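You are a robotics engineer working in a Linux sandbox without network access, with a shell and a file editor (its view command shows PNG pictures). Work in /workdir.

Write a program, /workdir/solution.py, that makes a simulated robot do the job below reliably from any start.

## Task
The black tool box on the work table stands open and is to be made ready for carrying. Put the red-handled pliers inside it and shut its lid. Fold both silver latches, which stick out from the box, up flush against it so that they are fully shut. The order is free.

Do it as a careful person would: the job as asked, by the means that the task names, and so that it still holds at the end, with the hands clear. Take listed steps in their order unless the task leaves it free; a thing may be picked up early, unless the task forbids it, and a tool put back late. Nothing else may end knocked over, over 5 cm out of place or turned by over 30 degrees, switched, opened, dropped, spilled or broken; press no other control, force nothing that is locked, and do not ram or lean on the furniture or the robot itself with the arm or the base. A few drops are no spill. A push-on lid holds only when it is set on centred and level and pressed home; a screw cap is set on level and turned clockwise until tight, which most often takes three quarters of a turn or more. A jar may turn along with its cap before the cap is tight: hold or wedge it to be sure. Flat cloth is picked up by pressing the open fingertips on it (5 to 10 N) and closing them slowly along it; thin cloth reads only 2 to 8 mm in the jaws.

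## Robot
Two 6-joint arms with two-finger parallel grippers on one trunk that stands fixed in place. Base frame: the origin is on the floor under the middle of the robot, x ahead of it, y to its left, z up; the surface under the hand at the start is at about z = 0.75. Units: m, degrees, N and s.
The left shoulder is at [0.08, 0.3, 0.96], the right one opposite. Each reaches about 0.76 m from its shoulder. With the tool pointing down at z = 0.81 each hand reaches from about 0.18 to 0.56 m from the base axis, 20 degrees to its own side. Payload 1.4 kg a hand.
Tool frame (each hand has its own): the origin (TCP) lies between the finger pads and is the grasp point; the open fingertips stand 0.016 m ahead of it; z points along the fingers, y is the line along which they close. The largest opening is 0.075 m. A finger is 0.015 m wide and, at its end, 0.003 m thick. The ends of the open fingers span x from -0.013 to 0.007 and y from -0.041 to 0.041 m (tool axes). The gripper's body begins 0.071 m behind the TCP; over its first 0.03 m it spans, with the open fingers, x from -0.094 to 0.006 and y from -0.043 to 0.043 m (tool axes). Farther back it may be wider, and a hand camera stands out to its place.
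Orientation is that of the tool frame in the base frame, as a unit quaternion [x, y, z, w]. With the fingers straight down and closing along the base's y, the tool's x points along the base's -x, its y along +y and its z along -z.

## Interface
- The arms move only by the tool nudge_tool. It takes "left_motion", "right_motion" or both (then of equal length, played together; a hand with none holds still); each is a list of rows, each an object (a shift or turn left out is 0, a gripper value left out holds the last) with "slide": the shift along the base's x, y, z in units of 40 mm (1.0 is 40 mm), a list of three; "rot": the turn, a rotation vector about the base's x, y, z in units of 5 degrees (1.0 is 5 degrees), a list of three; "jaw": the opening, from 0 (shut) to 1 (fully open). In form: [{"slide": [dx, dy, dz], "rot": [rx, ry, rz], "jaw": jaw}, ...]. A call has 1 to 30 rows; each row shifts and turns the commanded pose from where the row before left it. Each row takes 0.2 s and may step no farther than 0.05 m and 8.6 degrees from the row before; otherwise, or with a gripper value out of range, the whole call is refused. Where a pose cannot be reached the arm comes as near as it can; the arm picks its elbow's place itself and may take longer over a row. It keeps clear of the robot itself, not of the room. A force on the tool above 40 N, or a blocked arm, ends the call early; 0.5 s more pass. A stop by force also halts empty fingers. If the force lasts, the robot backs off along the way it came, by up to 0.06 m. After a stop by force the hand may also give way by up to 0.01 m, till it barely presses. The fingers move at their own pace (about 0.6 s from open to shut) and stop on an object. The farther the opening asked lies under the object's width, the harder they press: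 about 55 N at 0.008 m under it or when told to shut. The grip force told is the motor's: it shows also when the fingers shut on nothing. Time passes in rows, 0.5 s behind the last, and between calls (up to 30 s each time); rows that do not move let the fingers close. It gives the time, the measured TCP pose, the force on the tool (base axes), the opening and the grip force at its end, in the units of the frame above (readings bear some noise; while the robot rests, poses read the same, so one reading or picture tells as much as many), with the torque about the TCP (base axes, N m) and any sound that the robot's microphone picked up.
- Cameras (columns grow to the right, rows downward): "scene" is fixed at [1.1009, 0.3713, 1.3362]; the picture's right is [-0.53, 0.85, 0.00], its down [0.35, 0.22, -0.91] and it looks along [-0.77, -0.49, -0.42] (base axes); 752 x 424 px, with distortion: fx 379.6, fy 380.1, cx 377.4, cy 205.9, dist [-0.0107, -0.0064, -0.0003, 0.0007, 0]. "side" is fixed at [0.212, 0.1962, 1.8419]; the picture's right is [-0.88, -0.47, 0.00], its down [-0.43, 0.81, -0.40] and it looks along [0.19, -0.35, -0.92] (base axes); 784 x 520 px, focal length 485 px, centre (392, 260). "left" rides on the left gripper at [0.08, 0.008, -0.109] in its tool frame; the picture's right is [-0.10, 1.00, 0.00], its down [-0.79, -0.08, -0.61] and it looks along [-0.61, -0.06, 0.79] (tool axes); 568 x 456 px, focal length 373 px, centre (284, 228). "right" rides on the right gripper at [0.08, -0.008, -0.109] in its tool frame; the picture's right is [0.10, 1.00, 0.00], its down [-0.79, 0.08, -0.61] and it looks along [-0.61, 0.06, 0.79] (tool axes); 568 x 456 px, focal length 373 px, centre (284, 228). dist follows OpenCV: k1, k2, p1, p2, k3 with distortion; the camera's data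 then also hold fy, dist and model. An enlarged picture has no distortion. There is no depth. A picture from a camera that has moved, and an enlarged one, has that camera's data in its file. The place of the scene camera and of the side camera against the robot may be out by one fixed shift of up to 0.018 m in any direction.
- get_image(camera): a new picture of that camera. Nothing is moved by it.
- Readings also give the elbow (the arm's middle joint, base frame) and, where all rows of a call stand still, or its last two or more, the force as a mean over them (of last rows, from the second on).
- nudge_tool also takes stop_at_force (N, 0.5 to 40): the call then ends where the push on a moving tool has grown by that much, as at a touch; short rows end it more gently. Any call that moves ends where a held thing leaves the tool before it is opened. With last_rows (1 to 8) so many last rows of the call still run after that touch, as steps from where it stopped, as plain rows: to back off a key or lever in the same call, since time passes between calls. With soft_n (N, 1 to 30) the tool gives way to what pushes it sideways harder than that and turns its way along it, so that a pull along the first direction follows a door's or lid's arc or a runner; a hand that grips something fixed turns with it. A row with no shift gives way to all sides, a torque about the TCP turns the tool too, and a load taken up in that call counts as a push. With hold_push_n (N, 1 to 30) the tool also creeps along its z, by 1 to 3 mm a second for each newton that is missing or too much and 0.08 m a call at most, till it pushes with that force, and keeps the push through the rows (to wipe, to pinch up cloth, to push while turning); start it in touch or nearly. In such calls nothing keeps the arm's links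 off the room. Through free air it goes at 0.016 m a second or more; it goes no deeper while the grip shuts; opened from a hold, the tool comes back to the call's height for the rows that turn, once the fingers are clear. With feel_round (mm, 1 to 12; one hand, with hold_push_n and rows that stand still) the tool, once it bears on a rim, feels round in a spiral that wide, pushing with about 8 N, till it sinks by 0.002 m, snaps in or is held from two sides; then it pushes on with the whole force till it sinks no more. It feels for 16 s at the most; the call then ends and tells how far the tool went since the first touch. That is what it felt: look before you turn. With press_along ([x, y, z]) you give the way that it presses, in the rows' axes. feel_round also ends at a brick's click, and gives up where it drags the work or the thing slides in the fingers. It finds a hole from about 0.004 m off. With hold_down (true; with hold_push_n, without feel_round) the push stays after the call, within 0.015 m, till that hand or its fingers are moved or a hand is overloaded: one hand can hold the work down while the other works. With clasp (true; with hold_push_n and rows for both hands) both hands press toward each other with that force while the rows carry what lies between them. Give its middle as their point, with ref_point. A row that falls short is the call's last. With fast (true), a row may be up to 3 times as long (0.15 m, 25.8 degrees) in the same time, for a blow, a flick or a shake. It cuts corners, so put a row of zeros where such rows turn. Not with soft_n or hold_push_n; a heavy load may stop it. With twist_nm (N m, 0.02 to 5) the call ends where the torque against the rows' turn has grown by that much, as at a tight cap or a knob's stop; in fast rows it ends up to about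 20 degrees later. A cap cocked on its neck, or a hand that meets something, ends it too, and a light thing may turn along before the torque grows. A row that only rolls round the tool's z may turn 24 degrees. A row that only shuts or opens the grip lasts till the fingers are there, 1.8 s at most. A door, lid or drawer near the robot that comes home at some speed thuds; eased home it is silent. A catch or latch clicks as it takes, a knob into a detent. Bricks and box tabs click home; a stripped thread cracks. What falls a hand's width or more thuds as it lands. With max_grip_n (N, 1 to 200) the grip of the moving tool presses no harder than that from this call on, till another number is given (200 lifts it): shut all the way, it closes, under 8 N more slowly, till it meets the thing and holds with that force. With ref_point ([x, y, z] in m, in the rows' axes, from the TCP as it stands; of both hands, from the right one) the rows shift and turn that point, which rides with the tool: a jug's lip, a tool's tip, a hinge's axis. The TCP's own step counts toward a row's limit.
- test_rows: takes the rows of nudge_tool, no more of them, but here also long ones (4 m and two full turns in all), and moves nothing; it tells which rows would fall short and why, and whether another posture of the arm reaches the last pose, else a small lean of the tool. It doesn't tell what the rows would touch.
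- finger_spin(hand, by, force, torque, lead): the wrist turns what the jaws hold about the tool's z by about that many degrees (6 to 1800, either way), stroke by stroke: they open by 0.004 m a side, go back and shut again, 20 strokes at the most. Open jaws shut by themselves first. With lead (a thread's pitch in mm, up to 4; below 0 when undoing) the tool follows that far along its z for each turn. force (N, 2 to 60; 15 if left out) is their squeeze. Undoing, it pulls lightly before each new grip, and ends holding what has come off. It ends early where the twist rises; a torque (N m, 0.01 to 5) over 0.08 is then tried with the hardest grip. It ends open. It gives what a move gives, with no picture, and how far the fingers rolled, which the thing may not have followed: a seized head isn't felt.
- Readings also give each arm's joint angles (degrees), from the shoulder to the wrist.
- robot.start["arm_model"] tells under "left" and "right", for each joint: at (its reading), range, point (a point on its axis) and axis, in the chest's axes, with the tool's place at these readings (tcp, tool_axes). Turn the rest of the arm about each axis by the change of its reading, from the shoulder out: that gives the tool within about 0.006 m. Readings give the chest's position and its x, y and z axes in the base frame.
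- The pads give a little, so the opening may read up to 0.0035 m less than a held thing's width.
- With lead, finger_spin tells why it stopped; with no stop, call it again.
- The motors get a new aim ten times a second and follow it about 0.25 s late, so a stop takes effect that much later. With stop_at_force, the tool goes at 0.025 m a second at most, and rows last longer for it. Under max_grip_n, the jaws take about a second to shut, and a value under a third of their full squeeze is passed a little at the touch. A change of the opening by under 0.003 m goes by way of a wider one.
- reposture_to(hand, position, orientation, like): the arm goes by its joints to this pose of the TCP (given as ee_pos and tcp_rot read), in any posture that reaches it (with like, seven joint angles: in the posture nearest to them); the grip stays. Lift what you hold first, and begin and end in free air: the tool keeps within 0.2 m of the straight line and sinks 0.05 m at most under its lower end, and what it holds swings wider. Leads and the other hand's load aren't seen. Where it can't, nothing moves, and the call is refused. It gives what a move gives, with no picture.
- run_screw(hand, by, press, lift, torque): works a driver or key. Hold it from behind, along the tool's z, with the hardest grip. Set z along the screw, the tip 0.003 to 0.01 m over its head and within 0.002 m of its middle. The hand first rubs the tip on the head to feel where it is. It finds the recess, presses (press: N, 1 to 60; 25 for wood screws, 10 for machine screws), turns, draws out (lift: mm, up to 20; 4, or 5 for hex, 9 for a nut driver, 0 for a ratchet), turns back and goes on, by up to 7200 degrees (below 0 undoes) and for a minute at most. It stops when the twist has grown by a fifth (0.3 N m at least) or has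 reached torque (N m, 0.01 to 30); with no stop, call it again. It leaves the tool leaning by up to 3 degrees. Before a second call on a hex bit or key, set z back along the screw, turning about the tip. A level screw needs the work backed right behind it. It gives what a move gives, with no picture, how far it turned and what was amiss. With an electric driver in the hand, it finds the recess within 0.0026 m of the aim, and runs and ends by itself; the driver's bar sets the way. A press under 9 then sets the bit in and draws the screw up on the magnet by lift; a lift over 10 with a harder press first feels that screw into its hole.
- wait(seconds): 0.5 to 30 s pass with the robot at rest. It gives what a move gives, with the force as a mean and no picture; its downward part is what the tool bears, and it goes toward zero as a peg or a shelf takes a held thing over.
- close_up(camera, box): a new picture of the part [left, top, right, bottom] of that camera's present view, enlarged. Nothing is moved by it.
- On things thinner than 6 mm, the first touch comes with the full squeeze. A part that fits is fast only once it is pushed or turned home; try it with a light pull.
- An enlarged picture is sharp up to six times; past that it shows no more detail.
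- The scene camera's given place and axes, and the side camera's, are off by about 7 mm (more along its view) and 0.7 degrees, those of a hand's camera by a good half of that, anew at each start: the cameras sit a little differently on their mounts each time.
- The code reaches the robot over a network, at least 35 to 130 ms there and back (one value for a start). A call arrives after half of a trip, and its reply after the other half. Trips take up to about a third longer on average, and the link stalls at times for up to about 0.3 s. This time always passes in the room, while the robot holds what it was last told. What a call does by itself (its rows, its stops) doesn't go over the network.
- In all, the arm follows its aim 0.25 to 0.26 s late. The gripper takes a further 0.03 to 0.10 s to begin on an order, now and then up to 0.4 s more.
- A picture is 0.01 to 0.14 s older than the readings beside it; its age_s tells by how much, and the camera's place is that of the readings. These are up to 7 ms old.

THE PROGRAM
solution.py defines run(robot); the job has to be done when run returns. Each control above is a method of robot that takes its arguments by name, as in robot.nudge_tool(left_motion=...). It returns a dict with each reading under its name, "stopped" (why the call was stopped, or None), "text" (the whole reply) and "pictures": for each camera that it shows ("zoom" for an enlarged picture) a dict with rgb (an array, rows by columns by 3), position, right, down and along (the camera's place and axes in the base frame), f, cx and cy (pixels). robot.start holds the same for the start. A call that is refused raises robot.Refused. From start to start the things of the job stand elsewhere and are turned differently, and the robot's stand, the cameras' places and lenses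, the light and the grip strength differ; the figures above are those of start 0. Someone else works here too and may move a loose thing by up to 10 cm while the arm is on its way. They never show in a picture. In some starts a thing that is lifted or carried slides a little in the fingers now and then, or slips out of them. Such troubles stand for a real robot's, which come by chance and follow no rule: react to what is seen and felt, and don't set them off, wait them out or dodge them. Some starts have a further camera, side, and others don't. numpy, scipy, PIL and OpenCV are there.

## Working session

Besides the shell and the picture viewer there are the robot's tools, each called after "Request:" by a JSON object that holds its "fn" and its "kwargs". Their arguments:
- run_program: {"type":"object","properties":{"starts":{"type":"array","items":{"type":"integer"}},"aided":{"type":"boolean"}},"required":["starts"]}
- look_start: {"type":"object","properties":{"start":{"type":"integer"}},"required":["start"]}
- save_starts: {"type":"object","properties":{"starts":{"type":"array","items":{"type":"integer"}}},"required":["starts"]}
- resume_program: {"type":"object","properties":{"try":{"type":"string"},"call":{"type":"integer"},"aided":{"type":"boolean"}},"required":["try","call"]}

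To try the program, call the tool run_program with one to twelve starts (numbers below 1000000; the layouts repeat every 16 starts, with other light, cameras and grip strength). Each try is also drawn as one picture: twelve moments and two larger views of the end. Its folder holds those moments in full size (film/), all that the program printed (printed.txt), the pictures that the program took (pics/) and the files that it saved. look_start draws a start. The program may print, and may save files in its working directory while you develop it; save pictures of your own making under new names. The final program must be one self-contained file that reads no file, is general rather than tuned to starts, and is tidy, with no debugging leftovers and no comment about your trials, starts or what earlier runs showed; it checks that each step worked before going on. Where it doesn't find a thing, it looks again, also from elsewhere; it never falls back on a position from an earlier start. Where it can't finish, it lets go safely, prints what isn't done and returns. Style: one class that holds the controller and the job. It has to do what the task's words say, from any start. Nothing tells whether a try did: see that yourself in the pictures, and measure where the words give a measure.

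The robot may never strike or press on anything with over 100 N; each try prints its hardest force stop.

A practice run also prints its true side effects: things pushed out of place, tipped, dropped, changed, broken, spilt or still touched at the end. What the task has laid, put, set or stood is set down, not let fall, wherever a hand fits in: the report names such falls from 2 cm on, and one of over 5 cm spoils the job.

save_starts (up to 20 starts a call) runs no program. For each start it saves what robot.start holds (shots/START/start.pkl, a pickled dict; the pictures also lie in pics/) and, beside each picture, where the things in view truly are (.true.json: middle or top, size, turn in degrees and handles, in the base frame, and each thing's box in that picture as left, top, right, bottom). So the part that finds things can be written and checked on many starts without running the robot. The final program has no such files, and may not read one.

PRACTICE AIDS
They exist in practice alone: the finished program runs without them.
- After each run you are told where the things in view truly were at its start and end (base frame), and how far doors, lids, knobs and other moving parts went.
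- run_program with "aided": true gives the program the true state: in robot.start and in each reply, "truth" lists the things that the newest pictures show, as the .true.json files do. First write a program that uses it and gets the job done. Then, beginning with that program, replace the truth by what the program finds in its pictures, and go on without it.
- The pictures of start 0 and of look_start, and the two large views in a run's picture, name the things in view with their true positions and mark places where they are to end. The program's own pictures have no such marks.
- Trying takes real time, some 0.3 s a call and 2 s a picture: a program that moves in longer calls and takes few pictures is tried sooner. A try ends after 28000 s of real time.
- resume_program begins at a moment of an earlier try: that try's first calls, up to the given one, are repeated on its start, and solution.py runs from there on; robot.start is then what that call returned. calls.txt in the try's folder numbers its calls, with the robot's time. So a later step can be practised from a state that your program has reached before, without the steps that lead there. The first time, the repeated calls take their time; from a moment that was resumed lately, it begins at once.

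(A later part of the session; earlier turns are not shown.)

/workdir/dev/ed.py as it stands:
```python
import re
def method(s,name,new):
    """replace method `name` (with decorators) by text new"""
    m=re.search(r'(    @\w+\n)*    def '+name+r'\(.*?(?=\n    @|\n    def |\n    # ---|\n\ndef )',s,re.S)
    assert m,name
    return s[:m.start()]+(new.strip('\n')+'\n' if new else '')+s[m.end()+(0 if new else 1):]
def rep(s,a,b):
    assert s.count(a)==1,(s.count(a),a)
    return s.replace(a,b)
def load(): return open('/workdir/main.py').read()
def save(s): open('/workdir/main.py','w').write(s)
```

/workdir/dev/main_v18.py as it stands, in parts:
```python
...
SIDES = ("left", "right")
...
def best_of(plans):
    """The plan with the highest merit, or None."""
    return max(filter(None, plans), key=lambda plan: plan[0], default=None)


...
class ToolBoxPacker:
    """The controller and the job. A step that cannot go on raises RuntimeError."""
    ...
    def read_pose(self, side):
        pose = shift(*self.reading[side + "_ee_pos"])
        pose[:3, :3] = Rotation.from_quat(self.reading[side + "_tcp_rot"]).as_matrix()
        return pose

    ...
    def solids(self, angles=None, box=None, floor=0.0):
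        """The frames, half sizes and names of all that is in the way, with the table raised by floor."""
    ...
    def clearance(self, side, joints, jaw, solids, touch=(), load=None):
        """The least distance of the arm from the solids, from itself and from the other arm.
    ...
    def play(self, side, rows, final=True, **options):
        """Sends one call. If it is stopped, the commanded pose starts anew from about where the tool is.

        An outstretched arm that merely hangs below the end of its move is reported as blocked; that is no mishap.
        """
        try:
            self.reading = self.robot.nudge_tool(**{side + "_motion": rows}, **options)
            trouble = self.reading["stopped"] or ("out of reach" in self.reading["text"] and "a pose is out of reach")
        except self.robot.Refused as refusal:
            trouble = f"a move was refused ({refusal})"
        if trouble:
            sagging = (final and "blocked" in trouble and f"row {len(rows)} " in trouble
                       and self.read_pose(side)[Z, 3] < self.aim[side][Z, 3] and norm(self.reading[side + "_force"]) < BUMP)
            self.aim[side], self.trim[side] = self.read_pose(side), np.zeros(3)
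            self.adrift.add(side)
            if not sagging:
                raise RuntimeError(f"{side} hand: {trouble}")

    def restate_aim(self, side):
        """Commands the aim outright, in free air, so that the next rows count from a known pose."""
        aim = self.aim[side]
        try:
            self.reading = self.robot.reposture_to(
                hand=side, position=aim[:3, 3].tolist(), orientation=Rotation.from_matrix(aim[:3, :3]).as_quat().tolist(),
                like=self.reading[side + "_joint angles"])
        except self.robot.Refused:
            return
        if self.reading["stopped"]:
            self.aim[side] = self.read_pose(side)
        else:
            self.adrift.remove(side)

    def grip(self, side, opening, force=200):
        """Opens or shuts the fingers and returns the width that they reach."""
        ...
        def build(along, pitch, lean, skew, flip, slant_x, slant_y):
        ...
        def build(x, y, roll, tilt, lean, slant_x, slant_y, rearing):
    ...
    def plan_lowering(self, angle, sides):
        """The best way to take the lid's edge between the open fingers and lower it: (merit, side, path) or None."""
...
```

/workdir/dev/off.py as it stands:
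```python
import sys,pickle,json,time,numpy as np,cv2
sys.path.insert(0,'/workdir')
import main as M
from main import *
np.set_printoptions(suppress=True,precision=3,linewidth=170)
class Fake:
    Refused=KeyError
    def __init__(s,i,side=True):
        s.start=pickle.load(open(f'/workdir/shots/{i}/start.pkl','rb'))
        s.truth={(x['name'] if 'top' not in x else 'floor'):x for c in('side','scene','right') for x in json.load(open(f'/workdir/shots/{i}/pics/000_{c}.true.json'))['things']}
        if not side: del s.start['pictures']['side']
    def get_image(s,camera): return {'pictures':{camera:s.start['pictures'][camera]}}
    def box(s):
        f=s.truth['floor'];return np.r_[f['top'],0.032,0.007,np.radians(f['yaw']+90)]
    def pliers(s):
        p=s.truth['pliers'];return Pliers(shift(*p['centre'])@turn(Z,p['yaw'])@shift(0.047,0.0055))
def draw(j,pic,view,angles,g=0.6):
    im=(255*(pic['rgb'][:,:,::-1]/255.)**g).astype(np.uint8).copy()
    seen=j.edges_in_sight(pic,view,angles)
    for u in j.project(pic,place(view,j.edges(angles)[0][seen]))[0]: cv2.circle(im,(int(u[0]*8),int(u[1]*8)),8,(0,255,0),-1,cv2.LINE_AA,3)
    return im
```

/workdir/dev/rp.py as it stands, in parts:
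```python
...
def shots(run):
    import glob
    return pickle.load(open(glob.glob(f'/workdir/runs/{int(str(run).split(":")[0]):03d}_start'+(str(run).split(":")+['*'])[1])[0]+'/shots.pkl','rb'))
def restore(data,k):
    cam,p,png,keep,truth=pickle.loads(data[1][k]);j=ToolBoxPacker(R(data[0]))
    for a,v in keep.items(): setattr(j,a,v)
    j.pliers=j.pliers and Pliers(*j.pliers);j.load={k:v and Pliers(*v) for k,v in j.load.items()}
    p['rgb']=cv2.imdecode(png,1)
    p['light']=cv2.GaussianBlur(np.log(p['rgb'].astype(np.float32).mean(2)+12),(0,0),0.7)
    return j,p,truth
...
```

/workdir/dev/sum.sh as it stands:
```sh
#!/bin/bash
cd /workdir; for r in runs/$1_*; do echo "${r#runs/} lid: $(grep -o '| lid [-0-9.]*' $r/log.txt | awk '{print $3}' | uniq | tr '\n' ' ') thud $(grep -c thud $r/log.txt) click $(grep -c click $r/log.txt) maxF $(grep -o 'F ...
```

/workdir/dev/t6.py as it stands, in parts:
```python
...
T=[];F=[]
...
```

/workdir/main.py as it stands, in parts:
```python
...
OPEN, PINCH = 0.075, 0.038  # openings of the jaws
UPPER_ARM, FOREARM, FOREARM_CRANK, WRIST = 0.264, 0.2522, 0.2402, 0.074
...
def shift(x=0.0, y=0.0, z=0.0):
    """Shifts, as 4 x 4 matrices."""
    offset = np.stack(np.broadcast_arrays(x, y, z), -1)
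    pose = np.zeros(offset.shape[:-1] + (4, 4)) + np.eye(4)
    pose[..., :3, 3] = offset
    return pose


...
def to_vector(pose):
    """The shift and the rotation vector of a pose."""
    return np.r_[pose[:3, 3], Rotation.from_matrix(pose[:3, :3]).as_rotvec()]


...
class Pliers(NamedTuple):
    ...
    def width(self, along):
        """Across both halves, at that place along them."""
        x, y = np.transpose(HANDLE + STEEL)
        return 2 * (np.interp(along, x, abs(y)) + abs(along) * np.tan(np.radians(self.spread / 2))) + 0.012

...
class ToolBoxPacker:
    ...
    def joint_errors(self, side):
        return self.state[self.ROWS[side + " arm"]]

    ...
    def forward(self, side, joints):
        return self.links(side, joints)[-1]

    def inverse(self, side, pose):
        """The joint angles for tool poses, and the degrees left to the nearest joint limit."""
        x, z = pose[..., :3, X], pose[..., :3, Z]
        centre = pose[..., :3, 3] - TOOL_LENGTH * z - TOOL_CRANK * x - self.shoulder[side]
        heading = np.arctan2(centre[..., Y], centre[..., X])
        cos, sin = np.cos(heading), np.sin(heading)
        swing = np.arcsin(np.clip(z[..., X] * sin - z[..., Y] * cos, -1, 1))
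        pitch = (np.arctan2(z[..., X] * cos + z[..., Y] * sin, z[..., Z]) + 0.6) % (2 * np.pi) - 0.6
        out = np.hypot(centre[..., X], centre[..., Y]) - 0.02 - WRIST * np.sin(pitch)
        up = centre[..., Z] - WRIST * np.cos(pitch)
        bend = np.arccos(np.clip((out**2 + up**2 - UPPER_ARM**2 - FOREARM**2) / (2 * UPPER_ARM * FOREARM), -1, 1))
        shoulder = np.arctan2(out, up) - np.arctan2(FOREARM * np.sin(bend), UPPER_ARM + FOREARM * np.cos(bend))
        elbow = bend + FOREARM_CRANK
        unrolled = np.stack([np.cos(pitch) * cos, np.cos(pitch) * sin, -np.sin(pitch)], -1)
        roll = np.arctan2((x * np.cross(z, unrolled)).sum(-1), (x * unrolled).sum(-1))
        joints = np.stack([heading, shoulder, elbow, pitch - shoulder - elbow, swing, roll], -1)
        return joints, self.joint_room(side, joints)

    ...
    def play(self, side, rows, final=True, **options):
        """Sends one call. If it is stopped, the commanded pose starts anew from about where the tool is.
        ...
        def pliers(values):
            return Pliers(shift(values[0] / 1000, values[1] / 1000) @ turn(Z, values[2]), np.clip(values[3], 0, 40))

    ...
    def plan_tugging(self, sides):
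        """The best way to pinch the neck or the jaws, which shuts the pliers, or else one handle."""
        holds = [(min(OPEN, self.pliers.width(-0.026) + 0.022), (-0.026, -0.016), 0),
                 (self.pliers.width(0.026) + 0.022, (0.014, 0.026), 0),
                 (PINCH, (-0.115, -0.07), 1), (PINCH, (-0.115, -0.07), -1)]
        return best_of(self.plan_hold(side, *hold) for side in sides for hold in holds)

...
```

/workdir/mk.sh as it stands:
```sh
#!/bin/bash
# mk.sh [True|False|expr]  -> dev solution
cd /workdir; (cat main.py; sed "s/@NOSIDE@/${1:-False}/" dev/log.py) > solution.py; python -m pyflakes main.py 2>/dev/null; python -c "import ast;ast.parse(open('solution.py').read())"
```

```bash
cd /workdir && grep -n -B12 -A4 "out of reach" runs/025_start230/log.txt | sed -e 's/  */ /g' | cut -c1-520 | head -40
```

```text
95- r t96.3 n18 tip [-0.214 -0.423 0.193] err [ -3. -0. -11.] [-0.2 1.7 0.2] trim [ 2. -0. -0.] F [-1.8, -1.2, -4.8] T [-0.01, 0.02, 0.02] w 0.049 | lid 105.0 L 100.0 R 100.0 box [0.59, 0.137, 0.82] pl [0.385, -0.287, 0.946] 111.0 tilt 2
96- set_down ['right']
97- find_box []
98- picture #9 scene
99- observe scene False q 0.87 n [1477. 1326. 53. 41.] ang [ 0. 105. 98.1 96.9] box [0.589 0.136 0.762] [2.1 0.1 0.6] 
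100- search (1.75, 'right', [[28.0, 52.0, 39.0, 43.0, -5.0, 104.0], [30.0, 77.0, 37.0, 30.0, -3.0, 104.0]])
101- travel ['right']
102- r t108.2 n30 tip [-0.015 -0.2 0.298] err [ -41. -135. 46.] [-39.6 -19. 34.8] trim [0. 0. 0.] F [-3.6, -1.5, -4.0] T [-0.04, 0.01, 0.05] w 0.049 | lid 105.0 L 100.0 R 100.0 box [0.59, 0.137, 0.82] pl [0.57, -0.079, 1.053] -33.0 tilt 45
103- r t111.4 n13 tip [ 0.02 -0.073 0.231] err [ -4. -8. -14.] [-2.4 2.3 0. ] trim [0. 0. 0.] F [-14.6, -7.7, -5.9] T [-0.06, -0.06, -0.03] w 0.049 | lid 105.0 L 100.0 R 100.0 box [0.59, 0.137, 0.82] pl [0.598, 0.055, 0.985] -71.0 tilt 42
104- picture #10 right
105- observe right False q 0.70 n [424. 640. 0. 0.] ang [ 0. 105. 100. 100.] box [0.594 0.14 0.762] [ 2.2 -0. 0.6] [ 0.3 0.2 -0.5 -0.9 0.3 -4.5]
106- settle ['right']
107: r t113.5 n2 tip [ 0.025 -0.066 0.24 ] err [ -6. -6. -19.] [-2.2 1.7 -0.3] trim [0. 0. 0.] F [-0.9, -0.4, -0.9] T [-0.03, -0.04, 0.01] w 0.049 ['right hand out of reach, approached as far as the arm can: row 2 (row 2: the arm is stretched; short by 0.006 m and 0.0 degrees)'] | lid 105.0 L 100.0 R 100.0 box [0.59, 0.137, 0.82] pl [0.607, 0.061, 0.998] -71.0 tilt 42
108: !! right hand: a pose is out of reach
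109: !! right hand: a pose is out of reach
110: !! right hand: a pose is out of reach
111-draw_back []
112- back_off ['left']
113- back_off ['right']
114-find_box []
```

```bash
cd /workdir/dev && cat > e21.py <<'EOF'
from ed import *
s=load()
s=rep(s,'''    def inverse(self, side, pose):
        """The joint angles for tool poses, and the degrees left to the nearest joint limit."""''',
'''    def inverse(self, side, pose, least_bend=0.0):
        """The joint angles for tool poses, and the degrees left to the nearest joint limit.

        The arm falls short of poses for which its elbow would bend by less than least_bend degrees.
        """''')
s=rep(s,'''        bend = np.arccos(np.clip((out**2 + up**2 - UPPER_ARM**2 - FOREARM**2) / (2 * UPPER_ARM * FOREARM), -1, 1))
''','''        straightness = (out**2 + up**2 - UPPER_ARM**2 - FOREARM**2) / (2 * UPPER_ARM * FOREARM)
        bend = np.arccos(np.clip(straightness, -1, np.cos(np.radians(least_bend))))
''')
s=method(s,'move','''
    def move(self, side, poses, jaw=None, pace=0.03):
        """Takes the tool through true poses in straight lines, pace metres a row at most.

        The elbow is kept bent, since an outstretched arm reads its own friction as a large force.
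        """
        self.jaw[side] = self.jaw[side] if jaw is None else jaw
        joints = self.inverse(side, np.reshape(poses, (-1, 4, 4)))[0] - self.joint_errors(side)
        joints = self.inverse(side, shift(*self.trim[side]) @ self.forward(side, joints), least_bend=18)[0]
        rows = []
        for goal in self.forward(side, joints):
            slide = goal[:3, 3] - self.aim[side][:3, 3]
            rotation = np.degrees(to_vector(goal @ inv(self.aim[side]))[3:])
            count = int(max(norm(slide) / pace, norm(rotation) / min(7.0, 400 * pace))) + 1
            rows += [{"slide": (slide / count / 0.04).tolist(), "rot": (rotation / count / 5).tolist(),
                      "jaw": float(self.jaw[side] / OPEN)}] * count
            self.aim[side] = goal
        for first in range(0, len(rows), 30):
            self.play(side, rows[first:first + 30], final=first + 30 >= len(rows))
''')
s=rep(s,"(self.pliers.width(0.026) + 0.022, (0.014, 0.026), 0)","(min(OPEN, self.pliers.width(0.026) + 0.022), (0.014, 0.026), 0)")
save(s)
EOF
python e21.py && cd .. && grep -n "self.move(" main.py | grep -v "pace=" ; ./mk.sh True
```

```text
514:                self.move(side, self.forward(side, np.vstack(steps)), jaw, pace)
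1445:                self.move(side, shift(-0.06, 0, 0.09) @ self.tool(side))
```

Request:
{"fn": "run_program", "kwargs": {"starts": [226,230,231,232,233,234,235,236], "aided": true}}

```text
start 226: the program ran to its end; ended at 289 s after 132 calls; force stops 1, the hardest at 40 N; side effects: none; picture: runs/026_start226/film.png
truly, at the start (base frame, m): pliers middle [0.334, -0.149, 0.758], turned -129.0 degrees; tool box top [0.622, 0.07, 0.76], turned -135.0 degrees; tool box lid middle [0.742, -0.059, 0.975], turned to 105.0 degrees (shut 0.0, open 105.0); left catch middle [0.607, 0.236, 0.841], turned to 100.0 degrees (shut 0.0, open 100.0); right catch middle [0.452, 0.081, 0.835], turned to 100.0 degrees (shut 0.0, open 100.0); screw middle [0.537, -0.221, 0.821], turned -135.0 degrees; chair seat middle [0.538, -0.492, 0.79], turned -135.0 degrees; tool box middle [0.621, 0.069, 0.82], turned -135.0 degrees; washer middle [0.731, -0.283, 0.751], turned -135.0 degrees; screw middle [0.74, -0.206, 0.77], turned -131.0 degrees; screw middle [0.757, -0.247, 0.766], turned -138.0 degrees; screw middle [0.749, -0.2, 0.771], turned -158.0 degrees; screw middle [0.758, -0.225, 0.769], turned 87.0 degrees; screw middle [0.772, -0.237, 0.766], turned 21.0 degrees; screw middle [0.765, -0.2, 0.766], turned 86.0 degrees; screw middle [0.779, -0.253, 0.766], turned 165.0 degrees
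truly, at the end (base frame, m): pliers middle [0.631, 0.058, 0.768], turned -113.0 degrees; tool box top [0.622, 0.07, 0.76], turned -135.0 degrees; tool box lid middle [0.615, 0.073, 0.921], turned to -0.0 degrees (shut 0.0, open 105.0); left catch middle [0.613, 0.231, 0.872], turned to 0.1 degrees (shut 0.0, open 100.0); right catch middle [0.458, 0.075, 0.869], turned to 0.0 degrees (shut 0.0, open 100.0); chair seat middle [0.538, -0.492, 0.79], turned -135.0 degrees; flat screwdriver middle [0.336, -0.679, 0.764], turned -39.0 degrees; screw middle [0.537, -0.221, 0.821], turned -135.0 degrees; screw middle [0.622, -0.316, 0.821], turned -135.0 degrees
truly, parts that move: tool box lid turns from 0 (shut) to 105 (open) degrees: 105 at the start, -0 to 105 on the way, -0 at the end; left catch turns from 0 (shut) to 100 (open) degrees: 100 at the start, 0.1 to 100 on the way, 0.1 at the end; right catch turns from 0 (shut) to 100 (open) degrees: 100 at the start, 0 to 100 on the way, 0 at the end
Trying again: right hand: stopped in row 2 (right hand): the force on the tool passed its limit at 40 N (the readings are from after the stop); the commanded pose is now the measured one.
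Done: the pliers are in the box, and its lid and both latches are shut.
t 289.0 cpu 102

start 230: the program ran to its end; ended at 270 s after 117 calls; force stops 0; side effects: none; picture: runs/026_start230/film.png
truly, at the start (base frame, m): pliers middle [0.473, -0.273, 0.758], turned 111.0 degrees; tool box top [0.591, 0.139, 0.76], turned -90.0 degrees; tool box lid middle [0.767, 0.133, 0.975], turned to 105.0 degrees (shut 0.0, open 105.0); left catch middle [0.462, 0.247, 0.841], turned to 100.0 degrees (shut 0.0, open 100.0); right catch middle [0.463, 0.027, 0.835], turned to 100.0 degrees (shut 0.0, open 100.0); tool box middle [0.59, 0.137, 0.82], turned -90.0 degrees; cross-head screwdriver middle [0.766, 0.05, 0.764], turned -95.0 degrees
truly, at the end (base frame, m): pliers middle [0.631, 0.092, 0.768], turned 109.0 degrees; tool box top [0.591, 0.139, 0.76], turned -90.0 degrees; tool box lid middle [0.583, 0.136, 0.921], turned to -0.0 degrees (shut 0.0, open 105.0); left catch middle [0.47, 0.247, 0.872], turned to 0.0 degrees (shut 0.0, open 100.0); right catch middle [0.471, 0.027, 0.869], turned to 0.0 degrees (shut 0.0, open 100.0)
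truly, parts that move: tool box lid turns from 0 (shut) to 105 (open) degrees: 105 at the start, -0 to 105 on the way, -0 at the end; left catch turns from 0 (shut) to 100 (open) degrees: 100 at the start, -0 to 100 on the way, 0 at the end; right catch turns from 0 (shut) to 100 (open) degrees: 100 at the start, 0 to 100 on the way, 0 at the end
Done: the pliers are in the box, and its lid and both latches are shut.
t 270.2 cpu 87

start 231: the program ran to its end; ended at 400 s after 159 calls; force stops 0; side effects: none; picture: runs/026_start231/film.png
truly, at the start (base frame, m): pliers middle [0.224, -0.21, 0.758], turned -155.0 degrees; tool box top [0.552, 0.07, 0.76], turned -135.0 degrees; tool box lid middle [0.672, -0.059, 0.975], turned to 105.0 degrees (shut 0.0, open 105.0); left catch middle [0.536, 0.236, 0.841], turned to 100.0 degrees (shut 0.0, open 100.0); right catch middle [0.381, 0.081, 0.835], turned to 100.0 degrees (shut 0.0, open 100.0); screw middle [0.551, -0.316, 0.821], turned -135.0 degrees; chair seat middle [0.467, -0.492, 0.79], turned -135.0 degrees; tool box middle [0.55, 0.069, 0.82], turned -135.0 degrees; screw middle [0.643, -0.192, 0.769], turned 156.0 degrees; screw middle [0.661, -0.197, 0.771], turned -19.0 degrees; screw middle [0.67, -0.206, 0.77], turned -131.0 degrees; screw middle [0.688, -0.225, 0.769], turned 87.0 degrees; screw middle [0.679, -0.2, 0.771], turned -158.0 degrees; screw middle [0.673, -0.181, 0.767], turned 75.0 degrees; screw middle [0.701, -0.237, 0.766], turned 21.0 degrees; screw middle [0.68, -0.172, 0.766], turned -104.0 degrees
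truly, at the end (base frame, m): pliers middle [0.509, 0.031, 0.766], turned 104.0 degrees; tool box top [0.547, 0.069, 0.76], turned -135.0 degrees; tool box lid middle [0.54, 0.072, 0.921], turned to -0.0 degrees (shut 0.0, open 105.0); left catch middle [0.538, 0.23, 0.872], turned to 0.1 degrees (shut 0.0, open 100.0); right catch middle [0.383, 0.073, 0.869], turned to 0.0 degrees (shut 0.0, open 100.0); chair seat middle [0.467, -0.492, 0.79], turned -135.0 degrees; flat screwdriver middle [0.266, -0.679, 0.764], turned -39.0 degrees; screw middle [0.551, -0.316, 0.821], turned -135.0 degrees; gas lift column middle [0.15, -0.834, 1.078], slid to 0.1 (shut 0.0, open 0.1); tension knob middle [0.089, -0.78, 0.846], turned to 720.0 degrees (shut 0.0, open 2160.0); screw middle [0.639, -0.404, 0.821], turned -135.0 degrees; rocking housing middle [0.13, -0.816, 0.809], turned to -0.0 degrees (shut 0.0, open 12.0)
truly, parts that move: tool box lid turns from 0 (shut) to 105 (open) degrees: 105 at the start, -0 to 105 on the way, -0 at the end; left catch turns from 0 (shut) to 100 (open) degrees: 100 at the start, 0.1 to 100 on the way, 0.1 at the end; right catch turns from 0 (shut) to 100 (open) degrees: 100 at the start, 0 to 100 on the way, 0 at the end; gas lift column slides from 0 (shut) to 100 (open) mm: 100 at the start, 100 to 100 on the way, 100 at the end; tension knob turns from 0 (shut) to 2160 (open) degrees: 720 at the start, 720 to 720 on the way, 720 at the end; rocking housing turns from 0 (shut) to 12 (open) degrees: -0 at the start, -0 to -0 on the way, -0 at the end
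Trying again: the pliers have moved.
Trying again: no hand can get at the lid.
Done: the pliers are in the box, and its lid and both latches are shut.
t 400.3 cpu 148

start 232: the program ran to its end; ended at 246 s after 98 calls; force stops 0; side effects: none; picture: runs/026_start232/film.png
truly, at the start (base frame, m): pliers middle [0.39, -0.197, 0.758], turned -108.0 degrees; tool box top [0.658, 0.034, 0.76], turned -135.0 degrees; tool box lid middle [0.778, -0.095, 0.975], turned to 105.0 degrees (shut 0.0, open 105.0); left catch middle [0.642, 0.201, 0.841], turned to 100.0 degrees (shut 0.0, open 100.0); right catch middle [0.487, 0.045, 0.835], turned to 100.0 degrees (shut 0.0, open 100.0); screw middle [0.573, -0.256, 0.821], turned -135.0 degrees; chair seat middle [0.573, -0.527, 0.79], turned -135.0 degrees; screw middle [0.749, -0.227, 0.769], turned 156.0 degrees; tool box middle [0.656, 0.033, 0.82], turned -135.0 degrees; screw middle [0.767, -0.232, 0.771], turned -19.0 degrees; screw middle [0.776, -0.241, 0.77], turned -131.0 degrees; flat screwdriver middle [0.372, -0.714, 0.764], turned -39.0 degrees; screw middle [0.779, -0.216, 0.767], turned 75.0 degrees; screw middle [0.785, -0.235, 0.771], turned -158.0 degrees; screw middle [0.793, -0.283, 0.766], turned -138.0 degrees; screw middle [0.781, -0.196, 0.766], turned 48.0 degrees
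truly, at the end (base frame, m): pliers middle [0.685, 0.008, 0.768], turned -113.0 degrees; tool box top [0.657, 0.034, 0.76], turned -135.0 degrees; tool box lid middle [0.65, 0.037, 0.921], turned to -0.0 degrees (shut 0.0, open 105.0); left catch middle [0.647, 0.195, 0.872], turned to 0.0 degrees (shut 0.0, open 100.0); right catch middle [0.493, 0.038, 0.869], turned to 0.0 degrees (shut 0.0, open 100.0); flat screwdriver middle [0.372, -0.714, 0.764], turned -39.0 degrees; chair seat middle [0.573, -0.527, 0.79], turned -135.0 degrees; tension knob middle [0.195, -0.815, 0.846], turned to 720.0 degrees (shut 0.0, open 2160.0); screw middle [0.573, -0.256, 0.821], turned -135.0 degrees; gas lift column middle [0.256, -0.869, 1.078], slid to 0.1 (shut 0.0, open 0.1); screw middle [0.658, -0.351, 0.821], turned -135.0 degrees; rocking housing middle [0.236, -0.852, 0.809], turned to -0.0 degrees (shut 0.0, open 12.0)
truly, parts that move: tool box lid turns from 0 (shut) to 105 (open) degrees: 105 at the start, -0 to 105 on the way, -0 at the end; left catch turns from 0 (shut) to 100 (open) degrees: 100 at the start, -0 to 100 on the way, 0 at the end; right catch turns from 0 (shut) to 100 (open) degrees: 100 at the start, -0 to 100 on the way, 0 at the end; tension knob turns from 0 (shut) to 2160 (open) degrees: 720 at the start, 720 to 720 on the way, 720 at the end; gas lift column slides from 0 (shut) to 100 (open) mm: 100 at the start, 100 to 100 on the way, 100 at the end; rocking housing turns from 0 (shut) to 12 (open) degrees: -0 at the start, -0 to -0 on the way, -0 at the end
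Done: the pliers are in the box, and its lid and both latches are shut.
t 245.8 cpu 94

start 233: the program ran to its end; ended at 363 s after 154 calls; force stops 0; side effects: none; picture: runs/026_start233/film.png
truly, at the start (base frame, m): pliers middle [0.394, -0.191, 0.758], turned -128.0 degrees; tool box top [0.622, 0.07, 0.76], turned -135.0 degrees; tool box lid middle [0.742, -0.059, 0.975], turned to 105.0 degrees (shut 0.0, open 105.0); left catch middle [0.607, 0.236, 0.841], turned to 100.0 degrees (shut 0.0, open 100.0); right catch middle [0.452, 0.081, 0.835], turned to 100.0 degrees (shut 0.0, open 100.0); screw middle [0.537, -0.221, 0.821], turned -135.0 degrees; chair seat middle [0.538, -0.492, 0.79], turned -135.0 degrees; tool box middle [0.621, 0.069, 0.82], turned -135.0 degrees; screw middle [0.713, -0.192, 0.769], turned 156.0 degrees; washer middle [0.731, -0.283, 0.751], turned -135.0 degrees; screw middle [0.732, -0.197, 0.771], turned -19.0 degrees; screw middle [0.74, -0.206, 0.77], turned -131.0 degrees; flat screwdriver middle [0.336, -0.679, 0.764], turned -39.0 degrees; screw middle [0.757, -0.247, 0.766], turned -138.0 degrees; screw middle [0.744, -0.181, 0.767], turned 75.0 degrees; screw middle [0.749, -0.2, 0.771], turned -158.0 degrees
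truly, at the end (base frame, m): pliers middle [0.647, 0.025, 0.768], turned -125.0 degrees; tool box top [0.617, 0.061, 0.759], turned -132.0 degrees; tool box lid middle [0.609, 0.065, 0.92], turned to -0.0 degrees (shut 0.0, open 105.0); left catch middle [0.598, 0.223, 0.87], turned to 0.1 degrees (shut 0.0, open 100.0); right catch middle [0.452, 0.058, 0.868], turned to 0.0 degrees (shut 0.0, open 100.0); flat screwdriver middle [0.336, -0.679, 0.764], turned -39.0 degrees; chair seat middle [0.538, -0.492, 0.79], turned -135.0 degrees; tension knob middle [0.159, -0.78, 0.846], turned to 720.0 degrees (shut 0.0, open 2160.0); screw middle [0.622, -0.316, 0.821], turned -135.0 degrees; rocking housing middle [0.201, -0.816, 0.809], turned to -0.0 degrees (shut 0.0, open 12.0)
truly, parts that move: tool box lid turns from 0 (shut) to 105 (open) degrees: 105 at the start, -0 to 105 on the way, -0 at the end; left catch turns from 0 (shut) to 100 (open) degrees: 100 at the start, 0.1 to 100 on the way, 0.1 at the end; right catch turns from 0 (shut) to 100 (open) degrees: 100 at the start, 0 to 100 on the way, 0 at the end; tension knob turns from 0 (shut) to 2160 (open) degrees: 720 at the start, 720 to 720 on the way, 720 at the end; rocking housing turns from 0 (shut) to 12 (open) degrees: -0 at the start, -0 to -0 on the way, -0 at the end
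Trying again: something lies too close beside the pliers.
Trying again: right hand: stopped in row 19 (right hand): the held thing left the tool; the commanded pose is now the measured one.
Done: the pliers are in the box, and its lid and both latches are shut.
t 363.0 cpu 135

start 234: the program ran to its end; ended at 265 s after 98 calls; force stops 0; side effects: none; picture: runs/026_start234/film.png
truly, at the start (base frame, m): pliers middle [0.299, -0.111, 0.758], turned -103.0 degrees; tool box top [0.587, 0.034, 0.76], turned -135.0 degrees; tool box lid middle [0.707, -0.095, 0.975], turned to 105.0 degrees (shut 0.0, open 105.0); left catch middle [0.572, 0.201, 0.841], turned to 100.0 degrees (shut 0.0, open 100.0); right catch middle [0.417, 0.045, 0.835], turned to 100.0 degrees (shut 0.0, open 100.0); screw middle [0.502, -0.256, 0.821], turned -135.0 degrees; chair seat middle [0.502, -0.527, 0.79], turned -135.0 degrees; screw middle [0.678, -0.227, 0.769], turned 156.0 degrees; screw middle [0.684, -0.224, 0.766], turned -90.0 degrees; screw middle [0.696, -0.232, 0.771], turned -19.0 degrees; screw middle [0.705, -0.241, 0.77], turned -131.0 degrees; tool box middle [0.585, 0.033, 0.82], turned -135.0 degrees; washer middle [0.703, -0.216, 0.763], turned -75.0 degrees; screw middle [0.708, -0.216, 0.767], turned 75.0 degrees; screw middle [0.714, -0.235, 0.771], turned -158.0 degrees; screw middle [0.723, -0.26, 0.769], turned 87.0 degrees
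truly, at the end (base frame, m): pliers middle [0.572, 0.032, 0.767], turned -148.0 degrees; tool box top [0.587, 0.034, 0.76], turned -135.0 degrees; tool box lid middle [0.579, 0.038, 0.921], turned to -0.0 degrees (shut 0.0, open 105.0); left catch middle [0.578, 0.196, 0.872], turned to 0.1 degrees (shut 0.0, open 100.0); right catch middle [0.423, 0.04, 0.869], turned to 0.0 degrees (shut 0.0, open 100.0); chair seat middle [0.502, -0.527, 0.79], turned -135.0 degrees; flat screwdriver middle [0.301, -0.714, 0.764], turned -39.0 degrees; screw middle [0.587, -0.351, 0.821], turned -135.0 degrees; tension knob middle [0.124, -0.815, 0.846], turned to 720.0 degrees (shut 0.0, open 2160.0); gas lift column middle [0.185, -0.869, 1.078], slid to 0.1 (shut 0.0, open 0.1)
truly, parts that move: tool box lid turns from 0 (shut) to 105 (open) degrees: 105 at the start, -0 to 105 on the way, -0 at the end; left catch turns from 0 (shut) to 100 (open) degrees: 100 at the start, 0.1 to 100 on the way, 0.1 at the end; right catch turns from 0 (shut) to 100 (open) degrees: 100 at the start, 0 to 100 on the way, 0 at the end; tension knob turns from 0 (shut) to 2160 (open) degrees: 720 at the start, 720 to 720 on the way, 720 at the end; gas lift column slides from 0 (shut) to 100 (open) mm: 100 at the start, 100 to 100 on the way, 100 at the end
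Trying again: no hand can get at the lid.
Done: the pliers are in the box, and its lid and both latches are shut.
t 264.7 cpu 110

start 235: the program ran to its end; ended at 272 s after 110 calls; force stops 0; side effects: none; picture: runs/026_start235/film.png
truly, at the start (base frame, m): pliers middle [0.239, -0.085, 0.758], turned 3.0 degrees; tool box top [0.552, 0.07, 0.76], turned -135.0 degrees; tool box lid middle [0.672, -0.059, 0.975], turned to 105.0 degrees (shut 0.0, open 105.0); left catch middle [0.536, 0.236, 0.841], turned to 100.0 degrees (shut 0.0, open 100.0); right catch middle [0.381, 0.081, 0.835], turned to 100.0 degrees (shut 0.0, open 100.0); screw middle [0.467, -0.221, 0.821], turned -135.0 degrees; screw middle [0.551, -0.316, 0.821], turned -135.0 degrees; chair seat middle [0.467, -0.492, 0.79], turned -135.0 degrees; tool box middle [0.55, 0.069, 0.82], turned -135.0 degrees; screw middle [0.643, -0.192, 0.769], turned 156.0 degrees; screw middle [0.649, -0.189, 0.766], turned -90.0 degrees; screw middle [0.661, -0.197, 0.771], turned -19.0 degrees; screw middle [0.67, -0.206, 0.77], turned -131.0 degrees; screw middle [0.688, -0.225, 0.769], turned 87.0 degrees; screw middle [0.679, -0.2, 0.771], turned -158.0 degrees; washer middle [0.668, -0.18, 0.763], turned -75.0 degrees
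truly, at the end (base frame, m): pliers middle [0.496, 0.025, 0.766], turned -72.0 degrees; tool box top [0.552, 0.07, 0.76], turned -135.0 degrees; tool box lid middle [0.545, 0.073, 0.921], turned to -0.0 degrees (shut 0.0, open 105.0); left catch middle [0.543, 0.231, 0.872], turned to 0.1 degrees (shut 0.0, open 100.0); right catch middle [0.388, 0.074, 0.869], turned to 0.0 degrees (shut 0.0, open 100.0); chair seat middle [0.467, -0.492, 0.79], turned -135.0 degrees; flat screwdriver middle [0.266, -0.679, 0.764], turned -39.0 degrees; screw middle [0.467, -0.221, 0.821], turned -135.0 degrees; screw middle [0.551, -0.316, 0.821], turned -135.0 degrees; screw middle [0.639, -0.404, 0.821], turned -135.0 degrees; gas lift column middle [0.15, -0.834, 1.078], slid to 0.1 (shut 0.0, open 0.1); tension knob middle [0.089, -0.78, 0.846], turned to 720.0 degrees (shut 0.0, open 2160.0)
truly, parts that move: tool box lid turns from 0 (shut) to 105 (open) degrees: 105 at the start, -0 to 105 on the way, -0 at the end; left catch turns from 0 (shut) to 100 (open) degrees: 100 at the start, 0.1 to 100 on the way, 0.1 at the end; right catch turns from 0 (shut) to 100 (open) degrees: 100 at the start, 0 to 100 on the way, 0 at the end; gas lift column slides from 0 (shut) to 100 (open) mm: 100 at the start, 100 to 100 on the way, 100 at the end; tension knob turns from 0 (shut) to 2160 (open) degrees: 720 at the start, 720 to 720 on the way, 720 at the end; rocking housing turns from 0 (shut) to 12 (open) degrees: -0 at the start, -0 to -0 on the way, -0 at the end
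Trying again: no hand can get at the lid.
Done: the pliers are in the box, and its lid and both latches are shut.
t 271.8 cpu 104

start 236: the program ran to its end; ended at 280 s after 121 calls; force stops 0; side effects: none; picture: runs/026_start236/film.png
truly, at the start (base frame, m): pliers middle [0.534, -0.234, 0.758], turned 90.0 degrees; tool box top [0.591, 0.139, 0.76], turned -90.0 degrees; tool box lid middle [0.767, 0.133, 0.975], turned to 105.0 degrees (shut 0.0, open 105.0); left catch middle [0.462, 0.247, 0.841], turned to 100.0 degrees (shut 0.0, open 100.0); right catch middle [0.463, 0.027, 0.835], turned to 100.0 degrees (shut 0.0, open 100.0); tool box middle [0.59, 0.137, 0.82], turned -90.0 degrees; cross-head screwdriver middle [0.766, 0.05, 0.764], turned -95.0 degrees
truly, at the end (base frame, m): pliers middle [0.645, 0.098, 0.768], turned 106.0 degrees; tool box top [0.591, 0.138, 0.76], turned -90.0 degrees; tool box lid middle [0.583, 0.136, 0.921], turned to -0.0 degrees (shut 0.0, open 105.0); left catch middle [0.47, 0.246, 0.872], turned to 0.0 degrees (shut 0.0, open 100.0); right catch middle [0.471, 0.026, 0.869], turned to 0.0 degrees (shut 0.0, open 100.0)
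truly, parts that move: tool box lid turns from 0 (shut) to 105 (open) degrees: 105 at the start, -0 to 105 on the way, -0 at the end; left catch turns from 0 (shut) to 100 (open) degrees: 100 at the start, -0 to 100 on the way, 0 at the end; right catch turns from 0 (shut) to 100 (open) degrees: 100 at the start, 0 to 100 on the way, 0 at the end
Done: the pliers are in the box, and its lid and both latches are shut.
t 280.2 cpu 84
```

```bash
cd /workdir && for s in 231 234 235; do grep -n -A8 "^shut_lid" runs/026_start$s/log.txt | grep -e search -e shut_lid -e '!!' | cut -c1-170;  grep -n -B6 "^shut_lid" runs/026_start$s/log.txt | grep picture | head -2; done; grep -n -B8 -A1 "passed its limit" runs/026_start226/log.txt | sed -e 's/  */ /g' -e 's/lid 105.0 L 100.0 R 100.0//' | cut -c1-430 | head -10;  dev/sum.sh 026
```

```text
232:shut_lid []
233-  search (1.09, 'right', [[-10.0, 15.0, 134.0, -69.0, -54.0, 23.0], [68.0, 21.0, 156.0, -74.0, 52.0, -76.0]])
234-  search (1.3, 'right', [[13.0, -12.0, 157.0, -60.0, -31.0, -28.0], [70.0, 24.0, 153.0, -74.0, 57.0, -76.0]])
235-  search (2.24, 'left', [[-23.0, 33.0, 43.0, 64.0, 12.0, -72.0], [-4.0, 18.0, 156.0, -73.0, 40.0, -80.0]])
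236-  search (0.58, 'left', [[-47.0, 37.0, 61.0, 17.0, -3.0, 1.0], [-48.0, 17.0, 140.0, -75.0, -3.0, 2.0]])
255:shut_lid []
256-  search None
257-  !! no hand can get at the lid
272:shut_lid []
273-  search (2.07, 'right', [[-11.0, 8.0, 130.0, -51.0, -56.0, 17.0], [69.0, 18.0, 160.0, -74.0, 43.0, -78.0]])
304:shut_lid []
306-  search (1.42, 'left', [[2.0, -0.0, 158.0, -33.0, 56.0, -57.0], [-2.0, 3.0, 155.0, -37.0, 54.0, -61.0]])
229-      picture #19 left
252-      picture #21 scene
117:shut_lid []
118-  search None
119-  search None
120-  search (1.95, 'left', [[-48.0, 32.0, 50.0, 55.0, -1.0, 88.0], [-51.0, 17.0, 160.0, -74.0, -7.0, 91.0]])
121-  search None
122-  !! no hand can get at the lid
132:shut_lid []
133-  search (1.96, 'right', [[-16.0, 17.0, 121.0, -52.0, -61.0, 19.0], [66.0, 22.0, 155.0, -73.0, 54.0, -75.0]])
162:shut_lid []
164-  search (1.44, 'left', [[-6.0, 6.0, 153.0, -40.0, 50.0, -65.0], [-9.0, 9.0, 150.0, -42.0, 47.0, -67.0]])
114-      picture #10 left
129-  picture #11 scene
128:shut_lid []
129-  search None
130-  search None
131-  search (2.28, 'left', [[-24.0, 34.0, 42.0, 68.0, 11.0, -72.0], [-2.0, 18.0, 159.0, -74.0, 42.0, -79.0]])
132-  search None
133-  !! no hand can get at the lid
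143:shut_lid []
144-  search (2.07, 'right', [[-11.0, 8.0, 135.0, -57.0, -56.0, 19.0], [76.0, 25.0, 151.0, -72.0, 62.0, -73.0]])
174:shut_lid []
176-  search (1.32, 'left', [[4.0, 1.0, 153.0, -17.0, 63.0, -45.0], [0.0, 4.0, 151.0, -23.0, 61.0, -50.0]])
125-      picture #10 left
140-  picture #11 scene
106- r t107.4 n1 tip [0.016 0.001 0.237] err [ -2. -2. -22.] [-2.2 3.2 -0.1] trim [ 5. 6. 17.] F [4.7, 3.1, 0.5] T [-0.01, -0.03, 0.01] w 0.049 |  box [0.621, 0.069, 0.82] pl [0.623, 0.057, 0.986] -110.0 tilt 37
107- r t108.1 n1 tip [0.017 0. 0.236] err [ -1. -0. -25.] [-2.3 3.3 -0.1] trim [ 4. 3. 19.] F [4.7, 3.9, -1.1] T [-0.02, -0.01, -0.01] w 0.049 |  box [0.621, 0.069, 0.82] pl [0.623, 0.057, 0.985] -110.0 tilt 37
108- r t108.9 n1 tip [ 0.017 -0.004 0.226] err [ -2. -1. -36.] [-3. 4.3 -0.3] trim [ 2. 2. 20.] F [6.2, 5.1, -0.4] T [-0.02, 0.07, -0.02] w 0.049 |  box [0.621, 0.069, 0.82] pl [0.619, 0.055, 0.975] -110.0 tilt 36
109- r t113.9 n22 tip [ 0.017 -0.009 0.03 ] err [ -6. -5. -15.] [-1.3 2.3 -0.2] trim [ 2. 2. 20.] F [5.6, 2.6, -0.4] T [-0.02, 0.08, 0.0] w 0.049 |  box [0.621, 0.069, 0.82] pl [0.604, 0.043, 0.786] -112.0 tilt 18
110- let_go ['right']
111- touch_down ['right']
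112- r t114.8 n1 tip [ 0.017 -0.009 0.03 ] err [ -6. -5. -11.] [-1.2 2.1 -0.2] trim [ 2. 2. 20.] F [8.6, 6.2, -1.4] T [-0.04, 0.1, 0.06] w 0.049 |  box [0.621, 0.069, 0.82] pl [0.605, 0.044, 0.786] -112.0 tilt 18
113- r t116.1 n1 tip [ 0.016 -0.015 0.022] err [-10. -8. -15.] [-1.9 3.4 -0.3] trim [0. 0. 0.] F [0.2, 0.3, -0.4] T [0.0, -0.02, 0.01] w 0.049 stopped in row 1 (right hand): the arm was blocked; the commanded pose is now the measured one |  box [0.621, 0.069, 0.82] pl [0.601, 0.041, 0.78] -112.0 tilt 17
114: r t117.1 n2 tip [ 0.016 -0.013 0.013] err [-6. -5. -0.] [-1.8 3.4 -0.3] trim [0. 0. 0.] F [11.7, 8.3, 2.6] T [-0.05, 0.33, 0.07] w 0.049 stopped in row 2 (right hand): the force on the tool passed its limit at 40 N (the readings are from after the stop); the commanded pose is now the measured one |  box [0.621, 0.069, 0.82] pl [0.602, 0.042, 0.772] -112.0 tilt 17
115: !! right hand: stopped in row 2 (right hand): the force on the tool passed its limit at 40 N (the readings are from after the stop); the commanded pose is now the measured one
026_start226 lid: 105.0 38.7 3.9 -0.0  thud 0 click 2 maxF 17 tugs 0 nofit 2 minq  q 0.62
026_start230 lid: 105.0 63.9 63.7 63.6 62.8 20.0 2.3 -0.0  thud 1 click 2 maxF 19 tugs 0 nofit 4 minq  q 0.66
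026_start231 lid: 105.0 63.8 105.0 38.7 2.5 -0.0  thud 0 click 2 maxF 18 tugs 1 nofit 5 minq  q 0.65
026_start232 lid: 105.0 38.5 2.5 -0.0  thud 1 click 2 maxF 19 tugs 0 nofit 1 minq  q 0.62
026_start233 lid: 105.0 40.1 4.0 -0.0  thud 1 click 2 maxF 16 tugs 1 nofit 4 minq  q 0.66
026_start234 lid: 105.0 39.4 3.5 -0.0  thud 0 click 2 maxF 15 tugs 0 nofit 3 minq  q 0.64
026_start235 lid: 105.0 40.8 3.6 -0.0  thud 0 click 2 maxF 20 tugs 0 nofit 3 minq  q 0.69
026_start236 lid: 105.0 63.8 63.7 62.1 62.0 20.3 2.6 -0.0  thud 1 click 2 maxF 18 tugs 0 nofit 3 minq  q 0.70
```

```bash
cd /workdir/dev && export OMP_NUM_THREADS=1 OPENBLAS_NUM_THREADS=1 && cat > e22.py <<'EOF'
from ed import *
s=load()
s=rep(s,'''            self.aim[side], self.trim[side] = self.read_pose(side), np.zeros(3)
            self.adrift.add(side)
            if not sagging:
''','''            self.aim[side] = self.read_pose(side)
            self.adrift.add(side)
            if not sagging:
                self.trim[side] = np.zeros(3)
''')
save(s)
EOF
python e22.py; cat > t28.py <<'EOF'
from rp import *
import importlib.util,re
src=open('main_v18.py').read(); ns={}; exec(src,ns); old=ns['ToolBoxPacker'].search
new=ToolBoxPacker.search
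def make(G=16,N=800,K=200,POP=20,noise=0.1,decay=0.75,niche=0.0,first=15000):
  def search(self, build, bounds, sides=SIDES, jaw=OPEN, touch=(), angles=None, load=None, least=0.004):
        low, high = np.transpose(bounds)
        plans = []
        for side in sides:
            values = self.rng.uniform(low, high, (first, len(low)))
            parents, merits = values[:0], np.zeros(0)
            for generation in range(G):
                paths, cost = build(*values.T[..., None])
                joints, room = self.inverse(side, paths)
                outward = np.degrees(joints[..., 0].mean(1)) * (1 if side == "left" else -1)
                room = np.min([room.min(1), 60 - outward, 55 - np.degrees(abs(np.diff(joints, axis=1)).max((1, 2)))], 0)
                merit = np.minimum(room, 14) / 14 - 0.3 * np.maximum(5 - room, 0) - cost[:, 0] + 1.5
                if generation:
                    kept = np.flatnonzero(merit > merits[-1])[:K]
                elif room.max() > -10:
                    kept = np.argsort(-np.minimum(room, 6), kind="stable")[:1200]
                else:
                    break
                gap = np.min([self.clearance(side, joints[kept, k], jaw, self.solids(None if angles is None else angles[k]),
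                                             touch[k] if isinstance(touch, list) else touch, load)
                              for k in range(paths.shape[1])], 0)
                merit[kept] -= 75 * np.maximum(0.02 - gap, 0) + 200 * np.maximum(least + 0.002 - gap, 0)
                plans += [(merit[i], side, paths[i]) for i in kept[(room[kept] > 4) & (gap > least)]]
                parents, merits = np.vstack([parents, values[kept]]), np.r_[merits, merit[kept]]
                order = np.argsort(-merits)[:300]
                P=parents[order]/(high-low+1e-9)
                crowd=np.tril(norm(P[:,None]-P,axis=-1)<niche*decay**generation,-1).sum(1)
                fittest = order[np.sort(np.argsort(np.maximum(crowd,2),kind='stable')[:POP])]
                parents, merits = parents[fittest], merits[fittest]
                a, b, c = self.rng.choice(parents, (3, N))
                scatter = noise * decay**generation * (high - low) * self.rng.normal(size=a.shape)
                values = np.clip(a + self.rng.uniform(0, 0.8, (len(a), 1)) * (b - c)*(generation>2 or not niche) + scatter, low, high)
        return best_of(plans)
  return search
V={'old':old,'new':new,'n1':make(niche=0.8,decay=0.8),'n2':make(niche=1.0,decay=0.8,POP=30,noise=0.12),'big':make(first=40000)}
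if __name__=='__main__':
  for run,k in eval(sys.argv[1]):
    d=shots(run); j,p,t=restore(d,k)
    for name,f in V.items():
        ToolBoxPacker.search=f
        out=[];t0=time.process_time()
        for i in range(8):
            pl=j.plan_lowering(105.,['right'])
            out.append(pl and round(float(pl[0]),2))
        print(run,name,out,round((time.process_time()-t0)/8,1),flush=True)
EOF
python t28.py "[('26:234',11)]" > o1.txt & python t28.py "[('26:235',11)]" > o2.txt; wait; cat o1.txt o2.txt
```

```text
26:234 old [1.96, 1.96, 1.96, 1.96, 1.96, 1.96, 1.96, 1.96] 2.9
26:234 new [1.96, 1.96, 1.96, 1.96, 1.96, 1.96, 1.96, 1.96] 4.6
26:234 n1 [1.96, 1.96, 1.96, 1.96, 1.96, 1.96, 1.96, 1.96] 4.5
26:234 n2 [1.96, 1.96, 1.96, 1.96, 1.96, 1.96, 1.96, 1.96] 4.5
26:234 big [1.96, 1.96, 1.96, 1.96, 1.96, 1.96, 1.96, 1.96] 5.0
26:235 old [2.07, 2.06, 2.07, 2.07, 2.06, 2.07, 2.06, 2.07] 2.8
26:235 new [2.07, 2.07, 2.07, 2.07, 2.07, 2.07, 2.07, 2.07] 2.7
26:235 n1 [2.07, 2.07, 2.07, 2.07, 2.07, 2.07, 2.07, 2.07] 3.2
26:235 n2 [2.07, 2.07, 2.07, 2.07, 2.07, 2.07, 2.07, 2.07] 3.8
26:235 big [2.07, 2.07, 2.07, 2.07, 2.07, 2.07, 2.07, 2.07] 3.0
```

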